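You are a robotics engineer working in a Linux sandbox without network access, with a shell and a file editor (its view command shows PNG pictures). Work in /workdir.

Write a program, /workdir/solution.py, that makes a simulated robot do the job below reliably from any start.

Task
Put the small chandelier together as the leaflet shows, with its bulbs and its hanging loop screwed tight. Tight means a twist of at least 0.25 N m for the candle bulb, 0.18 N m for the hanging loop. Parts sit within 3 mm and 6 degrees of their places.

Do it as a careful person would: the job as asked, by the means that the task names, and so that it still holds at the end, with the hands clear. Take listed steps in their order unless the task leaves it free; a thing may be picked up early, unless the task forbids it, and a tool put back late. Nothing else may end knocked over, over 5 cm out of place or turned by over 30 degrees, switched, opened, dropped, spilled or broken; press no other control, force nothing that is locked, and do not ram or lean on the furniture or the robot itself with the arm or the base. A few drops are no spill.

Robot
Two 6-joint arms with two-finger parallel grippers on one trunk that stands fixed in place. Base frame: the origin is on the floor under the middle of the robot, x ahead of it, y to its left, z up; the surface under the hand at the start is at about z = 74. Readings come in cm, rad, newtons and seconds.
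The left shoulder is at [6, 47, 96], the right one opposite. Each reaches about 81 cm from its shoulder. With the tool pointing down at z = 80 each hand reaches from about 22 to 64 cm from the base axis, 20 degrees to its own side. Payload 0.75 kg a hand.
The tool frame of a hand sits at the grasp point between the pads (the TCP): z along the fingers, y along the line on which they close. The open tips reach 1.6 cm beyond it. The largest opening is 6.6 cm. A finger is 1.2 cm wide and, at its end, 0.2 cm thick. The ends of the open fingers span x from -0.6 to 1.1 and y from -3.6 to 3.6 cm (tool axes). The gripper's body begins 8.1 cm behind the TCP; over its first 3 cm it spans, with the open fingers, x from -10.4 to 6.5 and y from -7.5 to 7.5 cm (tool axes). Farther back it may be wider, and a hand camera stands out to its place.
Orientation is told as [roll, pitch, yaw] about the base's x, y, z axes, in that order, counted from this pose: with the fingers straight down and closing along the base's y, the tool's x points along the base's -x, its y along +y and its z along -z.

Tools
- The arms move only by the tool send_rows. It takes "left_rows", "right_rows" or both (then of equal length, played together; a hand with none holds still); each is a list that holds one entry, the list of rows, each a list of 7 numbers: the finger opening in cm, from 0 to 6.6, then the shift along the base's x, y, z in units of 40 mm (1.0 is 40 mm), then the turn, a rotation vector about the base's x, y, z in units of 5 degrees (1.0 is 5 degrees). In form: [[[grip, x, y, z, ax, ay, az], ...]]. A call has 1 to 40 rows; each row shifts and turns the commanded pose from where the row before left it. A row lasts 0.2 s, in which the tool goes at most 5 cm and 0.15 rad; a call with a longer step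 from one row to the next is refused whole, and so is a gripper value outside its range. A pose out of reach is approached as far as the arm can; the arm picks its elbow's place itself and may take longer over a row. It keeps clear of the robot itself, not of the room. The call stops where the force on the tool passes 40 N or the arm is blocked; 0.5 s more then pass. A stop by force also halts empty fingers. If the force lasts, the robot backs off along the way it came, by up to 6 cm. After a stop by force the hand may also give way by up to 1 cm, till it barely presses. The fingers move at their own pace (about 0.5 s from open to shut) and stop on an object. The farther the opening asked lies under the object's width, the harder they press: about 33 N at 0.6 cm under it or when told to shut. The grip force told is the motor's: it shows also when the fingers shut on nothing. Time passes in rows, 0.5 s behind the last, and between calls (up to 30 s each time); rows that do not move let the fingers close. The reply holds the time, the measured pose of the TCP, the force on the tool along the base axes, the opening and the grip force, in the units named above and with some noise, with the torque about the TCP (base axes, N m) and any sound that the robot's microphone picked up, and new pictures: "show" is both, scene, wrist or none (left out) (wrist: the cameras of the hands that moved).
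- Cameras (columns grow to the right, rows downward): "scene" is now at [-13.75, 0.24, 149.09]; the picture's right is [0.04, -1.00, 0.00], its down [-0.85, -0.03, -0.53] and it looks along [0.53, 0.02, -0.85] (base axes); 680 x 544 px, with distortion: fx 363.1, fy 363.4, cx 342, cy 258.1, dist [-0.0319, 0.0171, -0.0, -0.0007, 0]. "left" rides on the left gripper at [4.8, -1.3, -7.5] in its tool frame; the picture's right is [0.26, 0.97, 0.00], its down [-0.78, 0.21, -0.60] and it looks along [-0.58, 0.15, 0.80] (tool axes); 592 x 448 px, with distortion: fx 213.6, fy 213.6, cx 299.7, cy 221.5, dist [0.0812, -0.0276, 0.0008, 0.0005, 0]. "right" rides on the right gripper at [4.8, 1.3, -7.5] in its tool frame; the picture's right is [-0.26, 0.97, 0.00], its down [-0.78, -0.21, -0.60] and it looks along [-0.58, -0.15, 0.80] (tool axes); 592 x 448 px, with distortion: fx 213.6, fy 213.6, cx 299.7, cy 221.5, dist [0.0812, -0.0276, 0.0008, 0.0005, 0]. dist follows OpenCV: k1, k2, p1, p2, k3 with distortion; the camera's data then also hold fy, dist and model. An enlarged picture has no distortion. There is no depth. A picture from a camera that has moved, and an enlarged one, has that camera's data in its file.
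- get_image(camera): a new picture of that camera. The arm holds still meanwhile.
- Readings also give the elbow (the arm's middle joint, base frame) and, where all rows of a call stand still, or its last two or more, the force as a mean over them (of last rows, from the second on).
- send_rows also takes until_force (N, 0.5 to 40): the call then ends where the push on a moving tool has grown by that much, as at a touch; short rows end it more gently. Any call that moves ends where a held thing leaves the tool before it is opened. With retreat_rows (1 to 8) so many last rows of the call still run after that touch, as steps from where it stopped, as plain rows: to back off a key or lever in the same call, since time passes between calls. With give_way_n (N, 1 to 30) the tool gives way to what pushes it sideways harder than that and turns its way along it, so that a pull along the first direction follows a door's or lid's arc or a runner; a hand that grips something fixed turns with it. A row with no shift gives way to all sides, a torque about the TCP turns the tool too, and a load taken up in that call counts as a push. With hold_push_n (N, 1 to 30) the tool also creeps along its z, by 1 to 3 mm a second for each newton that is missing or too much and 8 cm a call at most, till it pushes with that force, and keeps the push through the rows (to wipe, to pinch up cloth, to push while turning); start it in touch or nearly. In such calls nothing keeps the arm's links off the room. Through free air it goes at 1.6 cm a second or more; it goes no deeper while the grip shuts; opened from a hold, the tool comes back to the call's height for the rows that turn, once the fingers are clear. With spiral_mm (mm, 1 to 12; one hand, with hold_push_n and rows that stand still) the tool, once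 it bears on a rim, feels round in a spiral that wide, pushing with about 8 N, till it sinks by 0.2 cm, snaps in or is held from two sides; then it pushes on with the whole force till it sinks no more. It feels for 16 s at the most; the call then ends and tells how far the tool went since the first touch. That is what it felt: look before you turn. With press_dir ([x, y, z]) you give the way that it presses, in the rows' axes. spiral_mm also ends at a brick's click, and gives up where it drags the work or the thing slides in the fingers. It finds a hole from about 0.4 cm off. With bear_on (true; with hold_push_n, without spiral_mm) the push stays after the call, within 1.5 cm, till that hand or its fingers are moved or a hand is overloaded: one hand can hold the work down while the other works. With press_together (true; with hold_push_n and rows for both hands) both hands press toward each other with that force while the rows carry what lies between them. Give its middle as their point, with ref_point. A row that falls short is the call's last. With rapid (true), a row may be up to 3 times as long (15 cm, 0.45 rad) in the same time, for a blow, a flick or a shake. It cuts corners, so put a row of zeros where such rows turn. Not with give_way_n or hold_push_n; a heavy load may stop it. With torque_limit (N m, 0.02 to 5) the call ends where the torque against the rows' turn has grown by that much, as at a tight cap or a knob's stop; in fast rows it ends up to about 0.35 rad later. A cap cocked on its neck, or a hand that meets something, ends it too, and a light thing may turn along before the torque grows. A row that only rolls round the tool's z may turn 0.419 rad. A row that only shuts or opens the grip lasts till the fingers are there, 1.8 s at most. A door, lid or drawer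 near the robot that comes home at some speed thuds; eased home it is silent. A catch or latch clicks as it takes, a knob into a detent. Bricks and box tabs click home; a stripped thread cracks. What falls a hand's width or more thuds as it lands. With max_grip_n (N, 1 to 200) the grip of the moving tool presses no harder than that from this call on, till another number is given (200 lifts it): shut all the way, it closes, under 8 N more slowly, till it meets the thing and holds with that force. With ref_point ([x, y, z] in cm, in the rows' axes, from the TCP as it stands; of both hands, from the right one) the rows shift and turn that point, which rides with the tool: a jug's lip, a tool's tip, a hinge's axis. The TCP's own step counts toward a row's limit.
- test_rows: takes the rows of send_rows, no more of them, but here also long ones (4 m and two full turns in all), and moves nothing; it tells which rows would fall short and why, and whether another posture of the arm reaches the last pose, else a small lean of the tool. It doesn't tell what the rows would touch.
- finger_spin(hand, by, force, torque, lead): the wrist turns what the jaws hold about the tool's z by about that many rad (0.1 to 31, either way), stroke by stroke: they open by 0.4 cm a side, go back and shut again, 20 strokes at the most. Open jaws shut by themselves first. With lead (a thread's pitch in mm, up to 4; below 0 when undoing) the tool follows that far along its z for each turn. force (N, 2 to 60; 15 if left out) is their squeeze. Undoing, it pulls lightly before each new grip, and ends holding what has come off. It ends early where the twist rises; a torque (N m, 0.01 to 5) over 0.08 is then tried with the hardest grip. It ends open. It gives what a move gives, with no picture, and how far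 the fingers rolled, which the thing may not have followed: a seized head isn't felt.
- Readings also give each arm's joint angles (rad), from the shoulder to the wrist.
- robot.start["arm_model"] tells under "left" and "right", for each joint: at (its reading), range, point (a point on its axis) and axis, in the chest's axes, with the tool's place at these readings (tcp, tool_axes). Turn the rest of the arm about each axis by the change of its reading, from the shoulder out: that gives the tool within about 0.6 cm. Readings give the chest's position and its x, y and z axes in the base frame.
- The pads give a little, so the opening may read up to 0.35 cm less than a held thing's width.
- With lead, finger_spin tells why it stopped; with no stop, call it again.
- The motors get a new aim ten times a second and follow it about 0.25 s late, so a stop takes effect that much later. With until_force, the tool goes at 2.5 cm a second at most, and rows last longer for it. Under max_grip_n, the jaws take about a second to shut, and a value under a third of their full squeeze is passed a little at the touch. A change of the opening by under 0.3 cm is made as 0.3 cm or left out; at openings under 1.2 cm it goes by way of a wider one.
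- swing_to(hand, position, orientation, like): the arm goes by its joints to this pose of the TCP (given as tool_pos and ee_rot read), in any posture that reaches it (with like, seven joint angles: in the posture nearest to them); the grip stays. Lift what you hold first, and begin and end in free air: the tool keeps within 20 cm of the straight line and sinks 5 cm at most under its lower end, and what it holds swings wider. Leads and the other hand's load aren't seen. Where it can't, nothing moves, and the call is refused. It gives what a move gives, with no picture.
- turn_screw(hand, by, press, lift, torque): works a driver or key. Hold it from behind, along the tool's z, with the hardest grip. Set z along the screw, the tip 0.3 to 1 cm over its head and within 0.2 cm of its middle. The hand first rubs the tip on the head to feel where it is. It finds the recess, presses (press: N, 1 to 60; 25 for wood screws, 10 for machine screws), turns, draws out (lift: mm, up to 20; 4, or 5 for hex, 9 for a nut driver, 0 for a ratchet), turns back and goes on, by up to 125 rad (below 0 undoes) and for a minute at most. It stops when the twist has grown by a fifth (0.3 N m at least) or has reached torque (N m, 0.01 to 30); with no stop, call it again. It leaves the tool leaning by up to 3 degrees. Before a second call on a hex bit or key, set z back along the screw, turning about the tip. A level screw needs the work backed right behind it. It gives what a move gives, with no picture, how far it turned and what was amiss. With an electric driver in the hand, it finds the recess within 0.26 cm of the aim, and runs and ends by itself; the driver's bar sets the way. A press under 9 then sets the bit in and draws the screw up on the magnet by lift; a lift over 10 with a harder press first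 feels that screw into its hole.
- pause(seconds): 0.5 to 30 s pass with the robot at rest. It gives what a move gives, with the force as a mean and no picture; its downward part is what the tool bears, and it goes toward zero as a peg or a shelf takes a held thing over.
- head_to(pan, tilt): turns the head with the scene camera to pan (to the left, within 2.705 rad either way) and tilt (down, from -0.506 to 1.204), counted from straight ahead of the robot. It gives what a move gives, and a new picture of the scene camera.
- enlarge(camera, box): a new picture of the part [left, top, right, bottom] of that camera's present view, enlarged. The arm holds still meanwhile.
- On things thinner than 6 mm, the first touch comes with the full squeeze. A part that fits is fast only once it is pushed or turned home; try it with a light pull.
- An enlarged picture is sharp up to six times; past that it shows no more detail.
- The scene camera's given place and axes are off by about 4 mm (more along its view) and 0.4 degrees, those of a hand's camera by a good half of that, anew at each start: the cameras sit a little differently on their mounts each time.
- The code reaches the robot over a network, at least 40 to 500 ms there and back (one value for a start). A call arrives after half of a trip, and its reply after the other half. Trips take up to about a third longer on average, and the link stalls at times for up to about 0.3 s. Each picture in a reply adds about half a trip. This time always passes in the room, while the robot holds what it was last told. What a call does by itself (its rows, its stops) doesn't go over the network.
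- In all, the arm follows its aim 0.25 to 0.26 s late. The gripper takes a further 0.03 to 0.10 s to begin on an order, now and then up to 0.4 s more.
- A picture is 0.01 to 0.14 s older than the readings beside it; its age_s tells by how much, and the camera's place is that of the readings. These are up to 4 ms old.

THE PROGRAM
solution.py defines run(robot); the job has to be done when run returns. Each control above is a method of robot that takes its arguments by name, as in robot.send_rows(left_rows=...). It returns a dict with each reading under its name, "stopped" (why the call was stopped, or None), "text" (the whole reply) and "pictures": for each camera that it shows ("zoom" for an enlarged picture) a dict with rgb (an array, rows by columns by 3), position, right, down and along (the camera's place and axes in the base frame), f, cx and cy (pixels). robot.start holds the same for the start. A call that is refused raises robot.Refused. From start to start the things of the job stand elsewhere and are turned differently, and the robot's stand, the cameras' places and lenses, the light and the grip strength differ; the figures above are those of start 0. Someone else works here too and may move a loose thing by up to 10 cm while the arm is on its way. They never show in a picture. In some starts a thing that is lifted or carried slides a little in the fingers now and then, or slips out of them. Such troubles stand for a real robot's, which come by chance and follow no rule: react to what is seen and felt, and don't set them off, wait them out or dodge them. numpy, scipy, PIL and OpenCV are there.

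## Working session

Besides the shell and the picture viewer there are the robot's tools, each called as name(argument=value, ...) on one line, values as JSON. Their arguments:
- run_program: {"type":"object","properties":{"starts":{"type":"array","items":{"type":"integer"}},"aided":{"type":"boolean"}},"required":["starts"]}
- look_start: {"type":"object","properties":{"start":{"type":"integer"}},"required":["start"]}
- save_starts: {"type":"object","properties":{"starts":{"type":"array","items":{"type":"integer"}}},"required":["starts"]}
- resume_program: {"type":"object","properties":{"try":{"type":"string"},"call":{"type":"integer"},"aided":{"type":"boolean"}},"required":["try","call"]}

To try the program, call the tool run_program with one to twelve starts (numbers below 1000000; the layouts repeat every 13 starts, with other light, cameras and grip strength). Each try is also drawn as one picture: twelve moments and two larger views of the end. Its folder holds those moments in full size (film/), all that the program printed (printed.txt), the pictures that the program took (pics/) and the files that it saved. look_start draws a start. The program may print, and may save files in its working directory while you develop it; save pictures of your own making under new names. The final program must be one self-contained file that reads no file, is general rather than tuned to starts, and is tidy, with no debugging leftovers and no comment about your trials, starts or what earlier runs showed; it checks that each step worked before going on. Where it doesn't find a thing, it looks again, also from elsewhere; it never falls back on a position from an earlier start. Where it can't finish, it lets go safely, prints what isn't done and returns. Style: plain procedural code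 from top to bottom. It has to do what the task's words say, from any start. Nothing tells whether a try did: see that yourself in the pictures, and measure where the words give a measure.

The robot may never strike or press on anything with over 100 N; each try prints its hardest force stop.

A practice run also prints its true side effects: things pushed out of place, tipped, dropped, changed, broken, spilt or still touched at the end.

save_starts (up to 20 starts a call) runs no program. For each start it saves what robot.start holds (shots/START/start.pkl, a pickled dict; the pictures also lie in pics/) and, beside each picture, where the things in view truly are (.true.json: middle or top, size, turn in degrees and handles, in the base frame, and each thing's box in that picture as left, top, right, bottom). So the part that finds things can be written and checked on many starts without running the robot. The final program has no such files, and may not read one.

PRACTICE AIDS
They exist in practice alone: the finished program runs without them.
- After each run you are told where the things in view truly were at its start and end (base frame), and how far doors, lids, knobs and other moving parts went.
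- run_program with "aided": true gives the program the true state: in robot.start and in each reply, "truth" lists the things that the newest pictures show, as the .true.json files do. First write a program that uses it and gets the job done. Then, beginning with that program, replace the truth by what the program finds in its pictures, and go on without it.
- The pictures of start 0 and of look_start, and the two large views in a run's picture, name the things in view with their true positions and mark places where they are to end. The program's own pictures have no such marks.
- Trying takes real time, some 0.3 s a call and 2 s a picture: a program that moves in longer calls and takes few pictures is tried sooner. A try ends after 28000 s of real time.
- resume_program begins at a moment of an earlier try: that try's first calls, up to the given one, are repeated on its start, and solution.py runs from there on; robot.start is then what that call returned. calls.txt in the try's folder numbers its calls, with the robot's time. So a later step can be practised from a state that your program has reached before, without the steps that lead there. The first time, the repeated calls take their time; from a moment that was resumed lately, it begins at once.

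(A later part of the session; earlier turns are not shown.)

```bash
cd /workdir && wc -l src/* && ls tools tmp | head -150
```

```text
   106 src/a_base.py
   127 src/b_shapes.py
   299 src/c_edges.py
   187 src/d_arm.py
   172 src/e_find.py
   168 src/f_look.py
   371 src/g_plan.py
    46 src/h_slots.py
   558 src/i_move.py
    97 src/j_job.py
    83 src/k_run.py
  2214 total
tmp:
P.json
X.pkl
a.png
a.py
aimres.py
b.png
ba.py
cal.pkl
cal.py
d194.py
d5008.py
det.py
dropx.py
ds0.txt
ds1.txt
e1.py
ends_031.png
ends_032.png
exp.py
feas.py
few.py
final_v0.py
final_v1.py
final_v2.py
fing.py
flipx.py
full.py
laglearn.py
lagtrace.py
lay0.pkl
lay1.pkl
lay10.pkl
lay11.pkl
lay12.pkl
lay2.pkl
lay3.pkl
lay4.pkl
lay5.pkl
lay6.pkl
lay7.pkl
lay8.pkl
lay9.pkl
laymap.py
lib.py
lk.py
lookeval.py
lookre.py
m.png
m1.png
m2.png
margin.py
o0.txt
o1
o1.txt
o2
o2.txt
picks.py
plansim.py
ps1.txt
ps2.txt
relaxstat.py
res.py
seqs.pkl
slips_031.png
slips_032.png
solution_run030.py
src_ctx4
src_old
src_run030
src_v2
src_v3
src_v4
sur.py
t1.py
t2.py
things0.pkl
tidy.py
tidy2.py
tr.py
tumble.py

tools:
astdiff.py
build.py
dev.py
dropsim.py
ends.py
env.py
final.py
log.py
logcall.py
mont.py
psim.py
rep.py
scene.py
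sum.sh
tight.py
timing.py
```

```bash
cd /workdir && cat src/a_base.py src/b_shapes.py src/d_arm.py
```

```text
"""Put the small chandelier together in the leaflet's order: sleeve, collar, loop, cups, bulbs, shades.

Things are found by fitting their shapes to the edges in the pictures; the same fits tell how far the arms truly
are from their readings. The frame is drawn to where both arms reach it. Each part is then picked up, set down and
taken anew where it has to be righted or passed on, threaded onto its peg and checked in a picture. The loop and
the bulbs are turned until they are down and the twist is felt. After a step that failed, the table is looked
over again and the next move is planned afresh.

Lengths are in cm, angles in rad unless they are multiplied by DEG, and poses are 4 x 4 matrices.
"""

from functools import partial

import cv2
import numpy as np
from scipy.optimize import least_squares
from scipy.sparse.csgraph import dijkstra
from scipy.spatial import ConvexHull, cKDTree
from scipy.spatial.transform import Rotation

TABLE = 74.0
HANDS = ("left", "right")
SIDE = {"left": 1.0, "right": -1.0}
OTHER = {"left": "right", "right": "left"}
UP = np.array([0.0, 0.0, 1.0])
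DOWN = np.diag([-1.0, 1.0, -1.0])
DEG = np.pi / 180

STATE = {}
ARM = {}
THINGS = []


class Trouble(Exception):
    """A step did not work out."""


# ---------------------------------------------------------------- poses

def rx(a):
    c, s = np.cos(a), np.sin(a)
    return np.array([[1.0, 0, 0], [0, c, -s], [0, s, c]])


def ry(a):
    c, s = np.cos(a), np.sin(a)
    return np.array([[c, 0, s], [0, 1.0, 0], [-s, 0, c]])


def rz(a):
    c, s = np.cos(a), np.sin(a)
    return np.array([[c, -s, 0], [s, c, 0], [0, 0, 1.0]])


def turn(vector):
    return cv2.Rodrigues(np.array(vector, float))[0]


def turn_vector(R):
    return Rotation.from_matrix(R).as_rotvec()


def pose(p=(0, 0, 0), R=None):
    T = np.eye(4)
    T[:3, 3] = p
    if R is not None:
        T[:3, :3] = R
    return T


def inverse(T):
    return pose(-T[:3, 3] @ T[:3, :3], T[:3, :3].T)


def apply(T, points):
    return np.asarray(points, float) @ T[:3, :3].T + T[:3, 3]


def shifted(T, by):
    return pose(T[:3, 3] + by, T[:3, :3])


def nudge(d):
    return pose(d[:3], turn(d[3:]))


def gap(A, B):
    """The shift and turn, in A's axes, that lead from pose A to pose B."""
    D = inverse(A) @ B
    return np.r_[D[:3, 3], turn_vector(D[:3, :3])]


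def norm(v):
    return np.linalg.norm(v, axis=-1)


def unit(v):
    return v / np.maximum(norm(v), 1e-9)[..., None]


def wrap(a):
    return (a + np.pi) % (2 * np.pi) - np.pi


def heading(v):
    return np.arctan2(v[1], v[0])


# ---------------------------------------------------------------- shapes of the parts (cm)

def lathe(profile, colour, T=None, drawn=True):
    """A turned solid; its (radius, height) outline runs counterclockwise."""
    a = np.array(profile, float)
    b = np.roll(a, -1, 0)
    normal = unit(np.c_[b[:, 1] - a[:, 1], a[:, 0] - b[:, 0]])
    middle = np.array([0, 0, (a[:, 1].min() + a[:, 1].max()) / 2])
    return dict(a=a, b=b, normal=normal, T=pose() if T is None else T, colour=colour, drawn=drawn,
                middle=middle, radius=np.hypot(a[:, 0], a[:, 1] - middle[2]).max())


def convex(corners, colour, T=None, drawn=True):
    """A convex solid with flat faces."""
    corners = np.array(corners, float)
    hull = ConvexHull(corners)
    edges = []
    for i, neighbours in enumerate(hull.neighbors):
        for j in neighbours[neighbours > i]:
            if hull.equations[i, :3] @ hull.equations[j, :3] < 0.9999:
                ends = np.intersect1d(hull.simplices[i], hull.simplices[j])
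                edges.append([*corners[ends], hull.equations[i, :3], hull.equations[j, :3]])
    middle = (corners.min(0) + corners.max(0)) / 2
    return dict(planes=np.unique(hull.equations.round(6), axis=0), edges=np.array(edges), corners=corners,
                T=pose() if T is None else T, colour=colour, drawn=drawn,
                middle=middle, radius=norm(corners - middle).max())


def box(xs, ys, zs, colour, T=None, drawn=True):
    return convex([(x, y, z) for x in xs for y in ys for z in zs], colour, T, drawn)


def tube(inner, outer, low, high, colour, T=None, drawn=True):
    return lathe([(inner, low), (outer, low), (outer, high), (inner, high)], colour, T, drawn)


ARM_LENGTH, SEAT, SOCKET_TOP, ROD_TOP = 11.78, 4.56, 8.0, 15.8
ARMS = [pose(R=rz(k * 120 * DEG)) for k in range(3)]
SOCKETS = [A @ pose((ARM_LENGTH, 0, 0)) for A in ARMS]
RING = np.arange(16) * np.pi / 8
SHAPES = {
    "frame": [lathe([(0, 0), (2.95, 0), (3.21, .11), (3.32, .37), (3.32, 4.13), (3.21, 4.39),
                     (2.95, SEAT), (0, SEAT)], "black"),
              lathe([(0, 4.2), (.391, 4.2), (.391, 15.65), (.294, ROD_TOP), (0, ROD_TOP)], "metal")]
    + [box((2.8, ARM_LENGTH), (-.563, .563), (1.28, 3.27), "black", A) for A in ARMS]
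    + [box((-1.03, 1.03), (-1.03, 1.03), (0, 4.35), "black", S) for S in SOCKETS]
    + [tube(0, 1.68, 4.25, SEAT, "black", S) for S in SOCKETS]
    + [tube(.624, .957, SEAT, SOCKET_TOP, "white", S) for S in SOCKETS],
    "sleeve": [tube(.44, 1.391, 0, 8, "metal")],
    "collar": [lathe([(.442, 0), (2.384, 0), (2.384, 1.19), (1.3, 1.8), (.442, 2)], "black")],
    "loop": [lathe([(.427, 0), (1.187, 0), (1.187, 1.7), (1.15, 1.78), (1.07, 1.82), (0, 1.82),
                    (0, 1.4), (.427, 1.4)], "black"),
             lathe(np.c_[1.397 + .322 * np.cos(RING), .322 * np.sin(RING)], "black",
                   pose((0, 0, 3.31), rx(np.pi / 2)))],
    "cup": [lathe([(1, 0), (2.3, 0), (2.79, .31), (2.79, 1.64), (2.59, 1.64), (2.59, .26), (1, .26)], "black")],
    "bulb": [lathe([(0, 0), (.4, 0), (.554, .2), (.554, 1.32), (0, 1.32)], "metal"),
             lathe([(0, 1.32), (.848, 1.32), (1.065, 2.54), (1.645, 3.7), (1.645, 4.97), (.907, 6.94),
                    (.25, 7.88), (0, 8)], "white")],
    "shade": [lathe([(2.01, 0), (2.33, 0), (2.41, 1.65), (2.825, 4.07), (3.01, 9.8),
                     (2.68, 9.8), (2.5, 4.07), (2.09, 1.65)], "white")],
    "block": [box((-9, 9), (-2.39, 2.39), (0, 2.14), "wood")]
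    + [tube(0, .69, 2, 2.141, "brown", pose((x, 0, 0))) for x in (-6, 0, 6)],
    "leaflet": [convex([(x, y, z) for x, z in ((0, 0), (0, .5), (13.4, 26.5), (14.4, 26), (1, 0))
                        for y in (-21, 21)], "white")],
}
COUNTS = {"leaflet": 1, "frame": 1, "block": 1, "shade": 3, "collar": 1, "cup": 3, "bulb": 3, "loop": 1, "sleeve": 1}


def rest(height, tilt, spin=0.0):
    """A pose in which a part can rest, with its foot so high over the table."""
    return pose((0, 0, TABLE + height), ry(tilt * DEG) @ rz(spin * DEG))


# How things lie at the outset, and how else they may lie after a fall.
RESTS = {kind: [rest(0, 0)] for kind in SHAPES}
RESTS["bulb"] = [rest(.47, 73.9), rest(1.66, 90.3)]
RESTS["loop"] = [rest(1.61, 106, 90)]
TUMBLED = {"cup": [rest(1.64, 180), rest(2.78, 90)], "collar": [rest(2, 180), rest(2.23, 151), rest(2.38, 90)],
           "sleeve": [rest(1.39, 90)], "shade": [rest(2.68, 88.2), rest(9.8, 180)],
           "loop": [rest(0, 0)], "bulb": [rest(3.28, 110.5)]}


def skin(shape, step):
    """Points spread over a shape's surface, about step cm apart."""
    found = []
    for s in shape:
        if "planes" in s:
            points = [s["corners"]]
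            for a, b, c in s["corners"][ConvexHull(s["corners"]).simplices]:
                n = int(max(norm(b - a), norm(c - a), norm(c - b)) / step) + 1
                u, v = np.array([(i, j) for i in range(n + 1) for j in range(n + 1 - i)]).T / n
                points.append(a + np.outer(u, b - a) + np.outer(v, c - a))
        else:
            rings = np.vstack([np.linspace(a, b, int(norm(b - a) / step) + 1, endpoint=False)
                               for a, b in zip(s["a"], s["b"])])
            points = [np.c_[r * np.cos(t), r * np.sin(t), z + 0 * t] for r, z in rings
                      for t in [np.linspace(0, 2 * np.pi, int(2 * np.pi * r / step) + 3, endpoint=False)]]
        found.append(apply(s["T"], np.vstack(points)))
    found = np.vstack(found)
    return found[np.sort(np.unique(np.round(found / (0.7 * step)), axis=0, return_index=True)[1])]


SKINS = {kind: skin(shape, 1.5 if kind == "leaflet" else 0.6) for kind, shape in SHAPES.items()}
MIDDLES = {kind: np.array([0, 0, points[:, 2].max() / 2]) for kind, points in SKINS.items()}
PERCHES = {kind: [rest(height, tilt, spin) @ pose(-MIDDLES[kind]) for height in (3, 7, 13)
                  for tilt in range(10, 180, 20) for spin in ((0, 90) if kind == "loop" else (0,))]
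           for kind in TUMBLED}

OPEN = 6.6
FINGER_TIP = ([(x, y, 1.6) for x in (-.17, .824) for y in (0, .165)]
              + [(x, y, -3) for x in (-1.79, 1.73) for y in (.45, 2.22)])
FINGER_ROOT = [(x, y, z) for y, z, xs in ((.36, -2.2, (-1.55, 1.62)), (1.95, -2.2, (-1.55, 1.62)),
                                          (3.8, -3.6, (-2, 1.9)), (3.8, -8, (-2.1, 2.1)),
                                          (.9, -8, (-2.1, 2.1)), (.55, -4.8, (-2.1, 2.15))) for x in xs]
FINGERS = {side: [convex(np.array(FINGER_TIP) * [1, side, 1], "black"),
                  convex(np.array(FINGER_ROOT) * [1, side, 1], "black", drawn=False)] for side in (1, -1)}
PALM = [convex([(x * a, y * b, z) for x, y in ((3.5, 1.8), (2.2, 7.5)) for a in (1, -1) for b in (1, -1)
                for z in (-8, -10.2)], "black", drawn=False),
        convex([(x, y, z) for x, z in ((-10.2, -9.4), (-6, -11.3), (-11.4, -11.9), (-7.3, -14), (-3, -13), (-3, -11))
                for y in (-2.4, 2.4)], "black", drawn=False),
        convex([(3.7 * np.cos(a), 3.7 * np.sin(a), z) for a in RING[::2] for z in (-10, -22)], "black", drawn=False)]
LENS = {hand: box((4, 6.5), (-.2 * SIDE[hand], -2.7 * SIDE[hand]), (-9.2, -6.8), "black", drawn=False)
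        for hand in HANDS}
FOREARM_SHAPE = box((-3, 3), (-5.5, 5.5), (-2, 30), "black", drawn=False)
CROSSBAR = box((6, 18.2), (-61, 61), (77, 83), "black", drawn=False)


# ---------------------------------------------------------------- the arms

UPPER_ARM, FOREARM, HAND_LENGTH, ARM_BEND = 30.585, 30.0, 19.98, 0.19595
JOINT_LOW = np.array([-2.2, -1.5, 0.48, -2.7, 0.14, -2.9])
JOINT_HIGH = np.array([2.2, 1.24, 2.6, 2.7, 2.1, 2.9])
PARKED = {hand: pose((26, 49 * SIDE[hand], 104), DOWN) for hand in HANDS}
LEVERS = np.array([55, 55, 35, 18, 20, 9])
LINK_WEIGHTS = np.array([0.088, 0.069, 0.074])
SAG = np.array([0, 3, 3, 9, 8, 0]) / 1000
FRICTION = np.array([2.7, 2, 4, 2.7, 3.3, 3.5]) / 1000
LOAD_FRICTION = np.array([0, 1.9, 1.3, 0, 0, 0]) / 1000


def shoulder(hand):
    return np.array([6.0, 47.0 * SIDE[hand], 96.0])


def chain(hand, q):
    """The tool's pose at joint angles q, and each joint's place and axis."""
    S, A = shoulder(hand), rz(q[0])
    E = S + UPPER_ARM * (A @ ry(q[1] + ARM_BEND))[:, 2]
    B = A @ ry(q[1] + q[2])
    W = E + FOREARM * B[:, 2]
    C = B @ rz(q[3])
    R = C @ ry(q[4]) @ rz(q[5])
    axes = np.array([UP, A[:, 1], A[:, 1], B[:, 2], C[:, 1], R[:, 2]])
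    return pose(W + HAND_LENGTH * R[:, 2], R), np.array([S, S, E, W, W, W]), axes


def joints_for(hand, T):
    """Joint angles for a pose of the tool, with the elbow up and the wrist bent forward."""
    W = T[:3, 3] - HAND_LENGTH * T[:3, 2] - shoulder(hand)
    bend = np.arccos(np.clip((W @ W - UPPER_ARM ** 2 - FOREARM ** 2) / (2 * UPPER_ARM * FOREARM), -1, 1))
    lift = (np.arctan2(np.hypot(W[0], W[1]), W[2])
            - np.arctan2(FOREARM * np.sin(bend), UPPER_ARM + FOREARM * np.cos(bend)))
    M = (rz(heading(W)) @ ry(lift + bend)).T @ T[:3, :3]
    return np.array([heading(W), lift - ARM_BEND, bend + ARM_BEND,
                     np.arctan2(M[1, 2], M[0, 2]), np.arccos(np.clip(M[2, 2], -1, 1)), np.arctan2(M[2, 1], -M[2, 0])])


def read_pose(reply, hand):
    return pose(reply[hand + "_tool_pos"], Rotation.from_euler("xyz", reply[hand + "_ee_rot"]).as_matrix() @ DOWN)


def corrected_base(hand, error):
    return pose(shoulder(hand)) @ nudge(error[6:12]) @ pose(-shoulder(hand))


def pose_at(arm, q):
    """Where the tool truly is when the joints read q."""
    T = corrected_base(arm["hand"], arm["error"]) @ chain(arm["hand"], q + arm["error"][:6])[0]
    return pose(T[:3, 3] + arm["drift"][:3], turn(arm["drift"][3:]) @ T[:3, :3])


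def joints_to(arm, T):
    """The joint readings that truly put the tool at T."""
    T = pose(T[:3, 3] - arm["drift"][:3], turn(-arm["drift"][3:]) @ T[:3, :3])
    return joints_for(arm["hand"], inverse(corrected_base(arm["hand"], arm["error"])) @ T) - arm["error"][:6]


def within_range(q, spare=0.0):
    return bool(np.all(q >= JOINT_LOW + spare) and np.all(q <= JOINT_HIGH - spare))


def arm_shape(hand, q, width):
    fingers = [dict(s, T=pose((0, side * width / 2, 0))) for side in (1, -1) for s in FINGERS[side]]
    elbow = pose((0, 0, -HAND_LENGTH), rz(-q[5]) @ ry(-q[4])) @ pose((0, 0, -FOREARM))
    return fingers + PALM + [LENS[hand], dict(FOREARM_SHAPE, T=elbow)]


def lag_band(arm, q):
    """How far the joints' aim must lie from q to bear their load, and how much farther to turn them."""
    T, places, axes = chain(arm["hand"], q)
    masses = np.array([(places[1] + places[2]) / 2, (places[2] + places[3]) / 2, apply(T, [-1, 0, -11])])
    load = np.array([np.cross(masses[k:] - places[j], -UP) @ axes[j] @ LINK_WEIGHTS[k:]
                     for j, k in enumerate((0, 0, 1, 2, 2, 2))])
    return arm["lag"] - SAG * load, arm["rub"] * (FRICTION + LOAD_FRICTION * np.abs(load))


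def learn_lag(arm, miss, sense):
    """Adapt sag and friction to how far the joints fell short in free air; sense is their way over their play."""
    miss = np.clip(miss, -0.015, 0.015)
    arm["lag"] = np.clip(arm["lag"] + 0.3 * miss, -0.05, 0.05)
    arm["rub"] = np.clip(arm["rub"] + 0.15 * sense * miss, 0.3, 3)


def at_ease(arm):
    """The aim with which the hand stays where it is and presses on nothing."""
    return chain(arm["hand"], arm["q"] + lag_band(arm, arm["q"])[0])[0]


def note(reply):
    """Take over the readings of a reply."""
    for hand, arm in ARM.items():
        if hand + "_tool_pos" in reply:
            arm["q"], arm["width"] = joints_for(hand, read_pose(reply, hand)), reply[hand + "_grip_width"]
            arm["T"], arm["shape"] = pose_at(arm, arm["q"]), arm_shape(hand, arm["q"], arm["width"])
            arm["posture"] = [float(angle) for angle in reply[hand + "_joint angles"]]
    return reply


def call(control, **arguments):
    try:
        return note(getattr(STATE["robot"], control)(**arguments))
    except STATE["robot"].Refused as refusal:
        raise Trouble("%s was refused: %s" % (control, refusal)) from None


def play_rows(arm, rows, aim, **options):
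    """Play rows that end at the given aim; after a stop the aim is where the hand stands."""
    for first in range(0, len(rows), 40):
        reply = call("send_rows", **{arm["hand"] + "_rows": [rows[first:first + 40]]}, **options)
        if reply["stopped"]:
            break
    arm["aim"], arm["adrift"] = (at_ease(arm), True) if reply["stopped"] else (aim, arm["adrift"])
    return reply


def send(arm, aims, **options):
    """Play rows that lead the arm's aim through the given poses."""
    rows, at = [], arm["aim"]
    for T in aims:
        step = np.r_[(T - at)[:3, 3] / 4, turn_vector(T[:3, :3] @ at[:3, :3].T) / (5 * DEG)]
        parts = int(max(norm(step[:3]) / 1.2, norm(step[3:]) / 1.69)) + 1
        step = np.round(step / parts, 2)
        rows += [[float(arm["grip"]), *step.tolist()]] * parts
        at = pose(at[:3, 3] + 4 * parts * step[:3], turn(5 * DEG * parts * step[3:]) @ at[:3, :3])
    return play_rows(arm, rows, at, **options)


def drive(arm, way, pace=3.5, free=True, **options):
    """Move through joint angles at up to pace cm a row, aiming ahead by what sag and friction take."""
    hand = arm["hand"]
    way = np.array([arm["q"], *way])
    fine = np.vstack([way[:1]] + [np.linspace(a, b, 7)[1:] for a, b in zip(way, way[1:])])
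    poses = [chain(hand, q)[0] for q in fine]
    steps = np.array([gap(A, B) for A, B in zip(poses, poses[1:])])
    clock = np.r_[0, np.cumsum(np.maximum(norm(steps[:, :3]) / pace, norm(steps[:, 3:]) / 0.135) + 1e-9)]
    easing = [0.2, 0.7] if clock[-1] > 2 and pace > 1 else []
    first = max(easing, default=0)
    middle = np.linspace(first, clock[-1] - first, int(np.ceil(clock[-1] - 2 * first)) + 1)[1:]
    ticks = np.r_[easing, middle, [clock[-1] - 0.2, clock[-1]] if easing else []]
    lag, last, sense, aims = joints_for(hand, arm["aim"]) - arm["q"], arm["q"], np.zeros(6), []
    for q in np.array([np.interp(ticks, clock, joint) for joint in fine.T]).T:
        (middle, play), turning = lag_band(arm, q), np.abs(q - last) * LEVERS > 0.04
        sense, last = np.where(turning, np.sign(q - last), sense), np.where(turning, q, last)
        lag = np.where(turning, middle + sense * play, lag)
        aims.append(chain(hand, q + lag)[0])
    reply = send(arm, aims, **options)
    if free and not reply["stopped"]:
        learn_lag(arm, way[-1] - arm["q"], sense / play)
    return reply


def swing(arm, T):
    call("swing_to", hand=arm["hand"], position=T[:3, 3].tolist(), like=arm["posture"],
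         orientation=Rotation.from_matrix(T[:3, :3] @ DOWN).as_euler("xyz").tolist())
    arm["aim"], arm["adrift"] = T, False


def camera_pose(picture):
    u, _, v = np.linalg.svd(np.array([picture["right"], picture["down"], picture["along"]], float).T)
    return pose(picture["position"], u @ v)


def lens_of(picture):
    return picture["f"], np.array([picture["cx"], picture["cy"]]), np.array(np.shape(picture["rgb"])[1::-1], float)


def wake(robot):
    """Set up the state from the start's readings and take the arms out of the head camera's view."""
    STATE.clear()
    THINGS.clear()
    STATE.update(robot=robot, slots=make_slots(), troubles=0, tried=[])
    for hand in HANDS:
        picture, T = robot.start["pictures"][hand], read_pose(robot.start, hand)
        arm = ARM[hand] = node(T, spread(0.7, 3), hand=hand, aim=T, grip=OPEN, error=np.zeros(18), drift=np.zeros(6),
                               lag=np.zeros(6), rub=np.ones(6), idle=0.05, sightings=[],
                               mount=inverse(T) @ camera_pose(picture))
        arm["eye"] = node(arm["mount"], spread([0.25, 0.25, 0.4], 0.3), arm, name=hand, lens=lens_of(picture))
    note(robot.start)
    for hand, arm in ARM.items():
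        swing(arm, PARKED[hand])
    picture = call("head_to", pan=0.0, tilt=0.9)["pictures"]["scene"]
    STATE["head"] = node(camera_pose(picture), spread([0.4, 0.4, 0.7], 0.5), name="scene", lens=lens_of(picture))
```

```bash
cd /workdir && cat src/e_find.py src/f_look.py
```

```text
# ---------------------------------------------------------------- finding things on the table

TABLE_AREA = np.array([[20.0, -61.0], [88.0, 61.0]])


def mosaic(pictures, eye):
    """One view made of enlarged pictures from the same camera."""
    f = np.mean([p["f"] for p in pictures])
    spans = np.array([(np.array([[0, 0], np.shape(p["rgb"])[1::-1]]) - [p["cx"], p["cy"]]) * f / p["f"]
                      for p in pictures])
    low = np.array([spans[:, 0, 0].min(), spans[:, 0, 1].max()]) + 2
    size = (np.array([spans[:, 1, 0].max(), spans[:, 1, 1].min()]) - 2 - low).astype(int)
    depth = np.ptp(spans[:, :, :1], axis=1) / 2 - np.abs(np.arange(size[0]) + low[0] - spans[:, :, :1].mean(1))
    weights, rgb = np.clip(depth - depth.max(0) + 60, 0, None), 0
    for p, span, weight in zip(pictures, spans, weights / weights.sum(0)):
        M = np.c_[np.eye(2) * f / p["f"], span[0] - low]
        rgb = rgb + weight[:, None] * cv2.warpAffine(np.asarray(p["rgb"], np.uint8), M, tuple(size.tolist()),
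                                                     flags=cv2.INTER_CUBIC)
    return make_view(dict(rgb=rgb.round(), f=f, cx=-low[0], cy=-low[1]), eye)


def silhouettes(view, nodes, grow):
    """The mask of the pixels that the nodes cover, grown by so many pixels."""
    mask = np.zeros(view["rgb"].shape[:2], np.uint8)
    back = inverse(where(view["eye"]))
    for s, T in solids_of(nodes):
        points = apply(T, s["corners"] if "planes" in s
                       else [(r * np.cos(t), r * np.sin(t), z) for r, z in s["a"] for t in RING])
        points = points[apply(back, points)[:, 2] > 0.5]
        if len(points) > 2:
            cv2.fillConvexPoly(mask, cv2.convexHull(project(view, points).round().astype(np.int32)), 1)
    return cv2.dilate(mask, np.ones((2 * grow + 1, 2 * grow + 1), np.uint8)) > 0


def colour_maps(view):
    """How much each pixel looks like each material, judged against the table's own colour."""
    if "colours" not in view:
        r, g, b = np.moveaxis(cv2.GaussianBlur(view["rgb"].astype(np.float32), (0, 0), 1.0) + 8, 2, 0)
        features = np.dstack([(r + g) / 2, 2 * b / (r + g), r / g])
        yellow = (features[..., 1] < 0.75) & (features[..., 0] > 0.55 * np.percentile(features[..., 0], 90))
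        light, blue, red = np.moveaxis(features / np.median(features[yellow | ~yellow.any()], 0), 2, 0)
        black = np.clip((0.55 - light) / 0.15, 0, 1)
        pale = np.clip((blue - 1.08) / 0.12, 0, 1)
        view["colours"] = dict(
            black=black * np.maximum(pale, np.clip((0.35 - light) / 0.1, 0, 1)),
            white=pale * (1 - black),
            brown=np.clip((red - 1.03) / 0.05, 0, 1) * np.clip((0.88 - light) / 0.12, 0, 1) * (light > 0.25),
            metal=np.maximum(pale, np.clip((0.9 - light) / 0.15, 0, 1)))
        top = cv2.morphologyEx(((blue < 1.12) & (light > 0.6)).astype(np.uint8), cv2.MORPH_OPEN,
                               np.ones((9, 9), np.uint8))
        patches = cv2.findContours(top, cv2.RETR_EXTERNAL, cv2.CHAIN_APPROX_SIMPLE)[0]
        if patches:
            cv2.fillConvexPoly(top, cv2.convexHull(max(patches, key=cv2.contourArea)), 2)
        view["colours"] = {colour: values * (top == 2) for colour, values in view["colours"].items()}
    return view["colours"]


def pixel_values(image, pixels):
    x, y = np.moveaxis(np.round(pixels).astype(int), -1, 0)
    within = (x >= 0) & (y >= 0) & (x < image.shape[1]) & (y < image.shape[0])
    return image[y * within, x * within] * within


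def probes(kind):
    """A few points well within a kind's outline, by the colour that should show there."""
    found = {}
    for s in SHAPES[kind]:
        if s["colour"] != "wood":
            points = skin([s], 3.0 if kind == "leaflet" else 0.8)
            found.setdefault(s["colour"], []).append(points + 0.15 * (points.mean(0) - points))
    found = {colour: np.vstack(points) for colour, points in found.items()}
    if kind == "leaflet":
        found["white"] = found["white"][found["white"][:, 2] < 8]
    share = 48 / sum(len(points) for points in found.values())
    return {colour: np.random.default_rng(0).permutation(points)[:int(len(points) * share) + 1]
            for colour, points in found.items()}


PROBES = {kind: probes(kind) for kind in SHAPES}


def is_round(kind, T):
    return kind in ("sleeve", "collar", "cup", "bulb", "shade") and abs(T[2, 2]) > 0.99


def on_table(kind, T, wide=0.4):
    """A thing that rests on the table, free to slide and turn there."""
    play = spread([wide, wide, 0.02], [0.2, 0.2, 0.1 if is_round(kind, T) else 25 * wide], T)
    return node(T, play, None, SHAPES[kind], kind=kind, level=True)


def aloft(kind, T):
    """A thing that hangs or leans on others, in any pose."""
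    return node(T, spread([0.7, 0.7, 1.2], 10, T), None, SHAPES[kind], kind=kind)


def guesses(view, kind, rests, covered, count):
    """The most likely poses for a kind of thing in the uncovered part of a view, by its colours and then its edges."""
    maps = {colour: np.where(covered, 0.3, colour_maps(view)[colour]) for colour in PROBES[kind]}
    step, turns = {"leaflet": (1.0, np.arange(-15, 16, 3)), "frame": (0.8, np.arange(0, 120, 5)),
                   "block": (0.4, np.arange(0, 180, 4))}.get(kind, (0.4, np.arange(0, 360, 15)))
    spots = np.stack(np.meshgrid(*[np.arange(a, b, step) for a, b in TABLE_AREA.T], 0.0), -1).reshape(-1, 3)
    main = max(PROBES[kind], key=lambda colour: len(PROBES[kind][colour]))
    near = cv2.blur(np.where(covered, 0, maps[main]).astype(np.float32), (15, 15))
    heights = {round(apply(T, PROBES[kind][main].mean(0))[2]) for T in rests}
    spots = spots[np.max([pixel_values(near, project(view, spots + UP * height)) for height in heights], 0) > 0.1]
    if not len(spots):
        return []
    turned = [pose(R=rz(a * DEG)) @ T for T in rests for a in ([0] if is_round(kind, T) else turns)]
    turned = [shifted(T, -apply(T, PROBES[kind][main].mean(0)) * [1, 1, 0]) for T in turned]
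    tint = np.array([np.hstack([pixel_values(maps[colour], project(view, spots[:, None] + apply(T, points)))
                                for colour, points in PROBES[kind].items()]).mean(1) for T in turned])
    likely = tint >= np.maximum(0.5 * tint.max(), np.sort(tint, 1)[:, -min(len(spots), 700), None])
    cells, found = np.round(spots / 10) @ [1, 100, 0], []
    for k, T in enumerate(turned):
        for cell in np.unique(cells[likely[k]]):
            group = np.flatnonzero(likely[k] & (cells == cell))
            middle = spots[group].mean(0)
            thing = on_table(kind, shifted(T, middle))
            points, tangents = expected_edges(view, thing, solids_of([thing]))
            if len(points) > 5:
                pixels = project(view, apply(T, points) + spots[group, None])
                match = edge_match(view, 2 if step < 0.5 else 4, pixels, edge_pixels(view, thing, points, tangents)[1])
                score = tint[k, group] + 2 * np.where(pixel_values(covered, pixels), 0.1, match).mean(1)
                found += [(score[i], shifted(T, spots[group[i]]), spots[group[i]]) for i in np.argsort(-score)[:30]]
    chosen = []
    for _, T, spot in sorted(found, key=lambda entry: -entry[0]):
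        if all(norm(spot - other) > 2.5 or T[:3, 2] @ U[:3, 2] < 0.5 or abs(T[2, 2] - U[2, 2]) > 0.1
               for U, other in chosen):
            chosen.append((T, spot))
            if len(chosen) == count:
                break
    return [T for T, _ in chosen]


def likeness(view, thing, others):
    """From 0 to 1: how well the view's colours agree with the thing where it is unhidden."""
    eye, solids, values = where(view["eye"])[:3, 3], solids_of(others), []
    for colour, points in PROBES[thing["kind"]].items():
        points = apply(where(thing), points)
        points = points[inside(view, project(view, points)) & (cast(solids, eye, points - eye)[0] > 1)]
        values += list(pixel_values(colour_maps(view)[colour], project(view, points)))
    return np.mean(values) if values else 0.0


def find(view, kind, count, known, rests=None, least=0.45):
    """Up to count things of a kind that the view shows besides the known ones, each with at least so much merit."""
    lookalikes = [n for n in known if n.get("kind") != "block"]
    covered, rated, perched = silhouettes(view, lookalikes, 1), [], rests is PERCHES.get(kind, ())
    props = cKDTree(np.vstack([apply(where(t), SKINS[t["kind"]]) for t in known if "kind" in t] + [0 * UP]))
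    for T in (guesses(view, kind, rests or RESTS[kind], covered, 4 * count + (20 if perched else 3))
              if count > 0 else []):
        thing = aloft(kind, T) if perched else on_table(kind, T, 1.0 if kind == "leaflet" else 0.4)
        fit([thing], [view], [thing], known + [thing], reaches=(8, 4, 2))
        if not perched or props.query(apply(thing["T"], SKINS[kind]))[0].min() < 1.0:
            rated.append(thing)
    found = []
    while rated and len(found) < count:
        covered = silhouettes(view, lookalikes + found, 0)
        for thing in rated:
            fit([], [view], [thing], known + found + [thing], reaches=(2,))
            fresh = 1 - pixel_values(covered,
                                     project(view, apply(thing["T"], np.vstack(list(PROBES[kind].values()))))).mean()
            thing["merit"] = (thing["found"] / (thing["sighted"] + 6) * likeness(view, thing, known + found) ** 0.5
                              * min(1, 4 * fresh))
        rated.sort(key=lambda thing: thing["merit"])
        if rated[-1]["merit"] < (least if kind in TUMBLED else 0.3):
            break
        found.append(rated.pop())
    return found


# ---------------------------------------------------------------- looking, and learning the arms' errors

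ERROR_SPREAD = np.r_[[0.035] * 6, [0.8] * 3, [0.013] * 3, 0.25, 0.25, 0.4, [0.005] * 3]
MODEL_NOISE = np.diag(np.r_[[0.06] * 3, [0.002] * 3] ** 2)
SURVEY_JOINTS = np.array([[.45, -.05, 1.85, 0, 1.3, -.5], [.8, .1, 1.65, .5, .95, .7], [.85, .6, .85, -.1, 1.55, 1.9],
                          [.6, .6, .8, -.35, 1.35, -1.3]])


def things_of(kind):
    return [thing for thing in THINGS if thing["kind"] == kind]


def everything():
    return THINGS + list(ARM.values()) + [node(pose(), shape=[CROSSBAR])]


def landmarks():
    return [thing for thing in THINGS if thing["kind"] != "leaflet"]


def middle_of(thing):
    return apply(where(thing), MIDDLES[thing["kind"]])


def enlarged(eye, middle, half):
    """An enlarged picture about a direction, given like its half width as a tangent."""
    f, centre, size = eye["lens"]
    half = size * np.clip(half * f / size[0], 1 / 12, 0.49)
    middle = np.clip(np.array(middle) * f + centre, half, size - half)
    return call("enlarge", camera=eye["name"],
                box=np.r_[middle - half, middle + half].round(1).tolist())["pictures"]["zoom"]


def close_view(point, radius=9.0):
    """The head's enlarged view of a point; its camera may give a little when it is fitted."""
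    head = STATE["head"]
    p = apply(inverse(head["T"]), point)
    return make_view(enlarged(head, p[:2] / p[2], radius / p[2]), node(head["T"], spread(0.1, 0.08)))


def hand_view(arm):
    return make_view(call("get_image", camera=arm["hand"])["pictures"][arm["hand"]], arm["eye"])


def overview():
    """The head's enlarged view of the whole table."""
    return mosaic([enlarged(STATE["head"], (x, 0), 0.36) for x in (-0.5, 0, 0.5)], STATE["head"])


def learn_errors(arm):
    """Fit the arm's joint offsets, stand and camera mount to all poses at which its camera was located."""
    def misses(z):
        trial = dict(hand=arm["hand"], error=z * ERROR_SPREAD, drift=np.zeros(6))
        eye = arm["mount"] @ nudge(trial["error"][12:])
        return np.concatenate([z / 2] + [weight @ gap(seen, eye if q is None else pose_at(trial, q) @ eye) / 2
                                         for q, seen, weight in arm["sightings"]])

    solved = least_squares(misses, arm["error"] / ERROR_SPREAD, loss="soft_l1", max_nfev=12)
    arm["error"], arm["drift"] = solved.x * ERROR_SPREAD, np.zeros(6)
    arm["eye"]["T"], arm["T"] = arm["mount"] @ nudge(arm["error"][12:]), pose_at(arm, arm["q"])


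def add_sighting(arm, q, view, things, hiding):
    """Locate the view's camera by the things alone and keep that as evidence on the arm's errors."""
    eye = node(where(view["eye"]), spread(1.0, 3))
    covariance = fit([eye], [dict(view, eye=eye)], things, hiding, reaches=(3, 2))
    if sum(thing["found"] for thing in things) > max(60, 0.5 * sum(thing["sighted"] for thing in things)):
        arm["sightings"].append((q, eye["T"], np.linalg.inv(np.linalg.cholesky(2 * covariance + MODEL_NOISE))))


def sight_fingers(arm):
    """Locate a hand's camera on its mount by the open fingertips."""
    eye = arm["eye"]
    view = make_view(enlarged(eye, (0, 0), 0.7), eye)
    search(eye, [view], [arm], [arm])
    covariance = fit([eye], [view], [arm], [arm], [arm["mount"]])
    if arm["found"] > 0.5 * arm["sighted"]:
        arm["sightings"].append((None, eye["T"], np.linalg.inv(np.linalg.cholesky(2 * covariance + MODEL_NOISE / 30))))


def family_of(thing):
    return [other for other in THINGS if among(thing, lineage(other))]


def refit(thing, views, starts, cameras=()):
    """Fit a thing, with all that is on it, from each of several poses and keep what the views agree with best.

    The cameras' nodes may give within their spreads, anew for each pose.
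    """
    family, given, rated = family_of(thing), [camera["T"] for camera in cameras], []
    for T in [thing["T"], *starts]:
        for searching in (False, True):
            thing["T"] = T
            if thing.get("level"):
                thing["spread"] = on_table(thing["kind"], T, 0.6)["spread"]
            if searching:
                search(thing, views, family, everything(), 800)
            fit([thing, *cameras], views, family, everything(), [T, *given], (4, 2) if searching else (8, 4, 2))
            rated.append((sum(2 * t["found"] - t["sighted"] for t in family) * (1 if len(rated) < 2 else 0.97),
                          dict(T=thing["T"], found=thing["found"], sighted=thing["sighted"])))
            for camera, U in zip(cameras, given):
                camera["T"] = U
    thing.update(max(rated, key=lambda entry: entry[0])[1])
    if thing.get("level"):
        thing["spread"] = on_table(thing["kind"], thing["T"])["spread"]


def settle_pose(thing, views, cameras=()):
    """Of the ways in which a loose part may lean at its place, or point if it lies, keep what fits the views best."""
    kind, middle = thing["kind"], middle_of(thing)
    if not thing.get("level"):
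        thing["spread"], tips = spread(0.8, 12), np.random.default_rng(0).normal(size=(24, 3)) * 0.45
        refit(thing, views, [pose(middle, turn(tip) @ thing["T"][:3, :3]) @ pose(-MIDDLES[kind]) for tip in tips],
              cameras)
    elif kind in THREADS and thing["T"][2, 2] < 0.5:
        refit(thing, views, ways_to_lie(thing, RESTS[kind], 180, UP), cameras)


def ways_to_lie(thing, rests, step, sight):
    """Poses on the table, turned in steps of so many degrees, on a line of sight through a part's middle."""
    turned = [pose(R=rz(heading(thing["T"][:3, 2]) + angle * DEG)) @ T
              for T in rests for angle in ([0] if is_round(thing["kind"], T) else range(0, 360, step))]
    shifts = [middle_of(thing) - apply(T, MIDDLES[thing["kind"]]) for T in turned]
    return [shifted(T, shift - sight * shift[2] / sight[2]) for T, shift in zip(turned, shifts)]


def survey():
    """Find all things and calibrate the head's camera and both arms against them."""
    head = STATE["head"]
    given, head["spread"] = head["T"], spread([0.01, 0.01, 0.6], [0.4, 0.4, 0.01], head["T"])
    views, stands = [overview()], []
    for kind, count in COUNTS.items():
        THINGS.extend(find(views[0], kind, count, everything()))
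        if kind in ("shade", "sleeve"):
            fit([head] + landmarks(), views, landmarks(), everything(), [given] + [t["T"] for t in landmarks()])
    for hand, arm in ARM.items():
        for q in SURVEY_JOINTS * [-SIDE[hand], 1, 1, -SIDE[hand], 1, -SIDE[hand]]:
            drive(arm, [q])
            stand = node(arm["T"], spread(0.5, 1.5) if arm["sightings"] else spread(1.0, 3.5), None, arm["shape"],
                         q=arm["q"], arm=arm)
            view = dict(hand_view(arm), eye=node(arm["eye"]["T"], None, stand))
            search(stand, [view], landmarks(), THINGS + [stand], 4000)
            fit([stand], [view], landmarks(), THINGS + [stand], [arm["T"]])
            before = len(arm["sightings"])
            add_sighting(arm, arm["q"], view, landmarks(), THINGS + [stand])
            if len(arm["sightings"]) > before:
                views.append(dict(view, own=[stand]))
                stands.append(stand)
                learn_errors(arm)
        sight_fingers(arm)
        drive(arm, [joints_for(hand, PARKED[hand])])
    for kind, count in COUNTS.items():
        for view in views[1:]:
            if len(things_of(kind)) < count:
                THINGS.extend(find(view, kind, count - len(things_of(kind)), THINGS + view["own"]))
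    for thing in things_of("bulb") + things_of("loop"):
        settle_pose(thing, views)
    free = [head] + stands + landmarks()
    fit(free, views, landmarks(), everything(), [given] + [n["T"] for n in free[1:]], (4, 2, 2))
    fit(things_of("leaflet"), views, things_of("leaflet"), everything())
    for arm in ARM.values():
        arm["sightings"] = [entry for entry in arm["sightings"] if entry[0] is None]
        for stand, view in zip(stands, views[1:]):
            if stand["arm"] is arm:
                add_sighting(arm, stand["q"], view, landmarks(), THINGS + [stand])
        learn_errors(arm)
```

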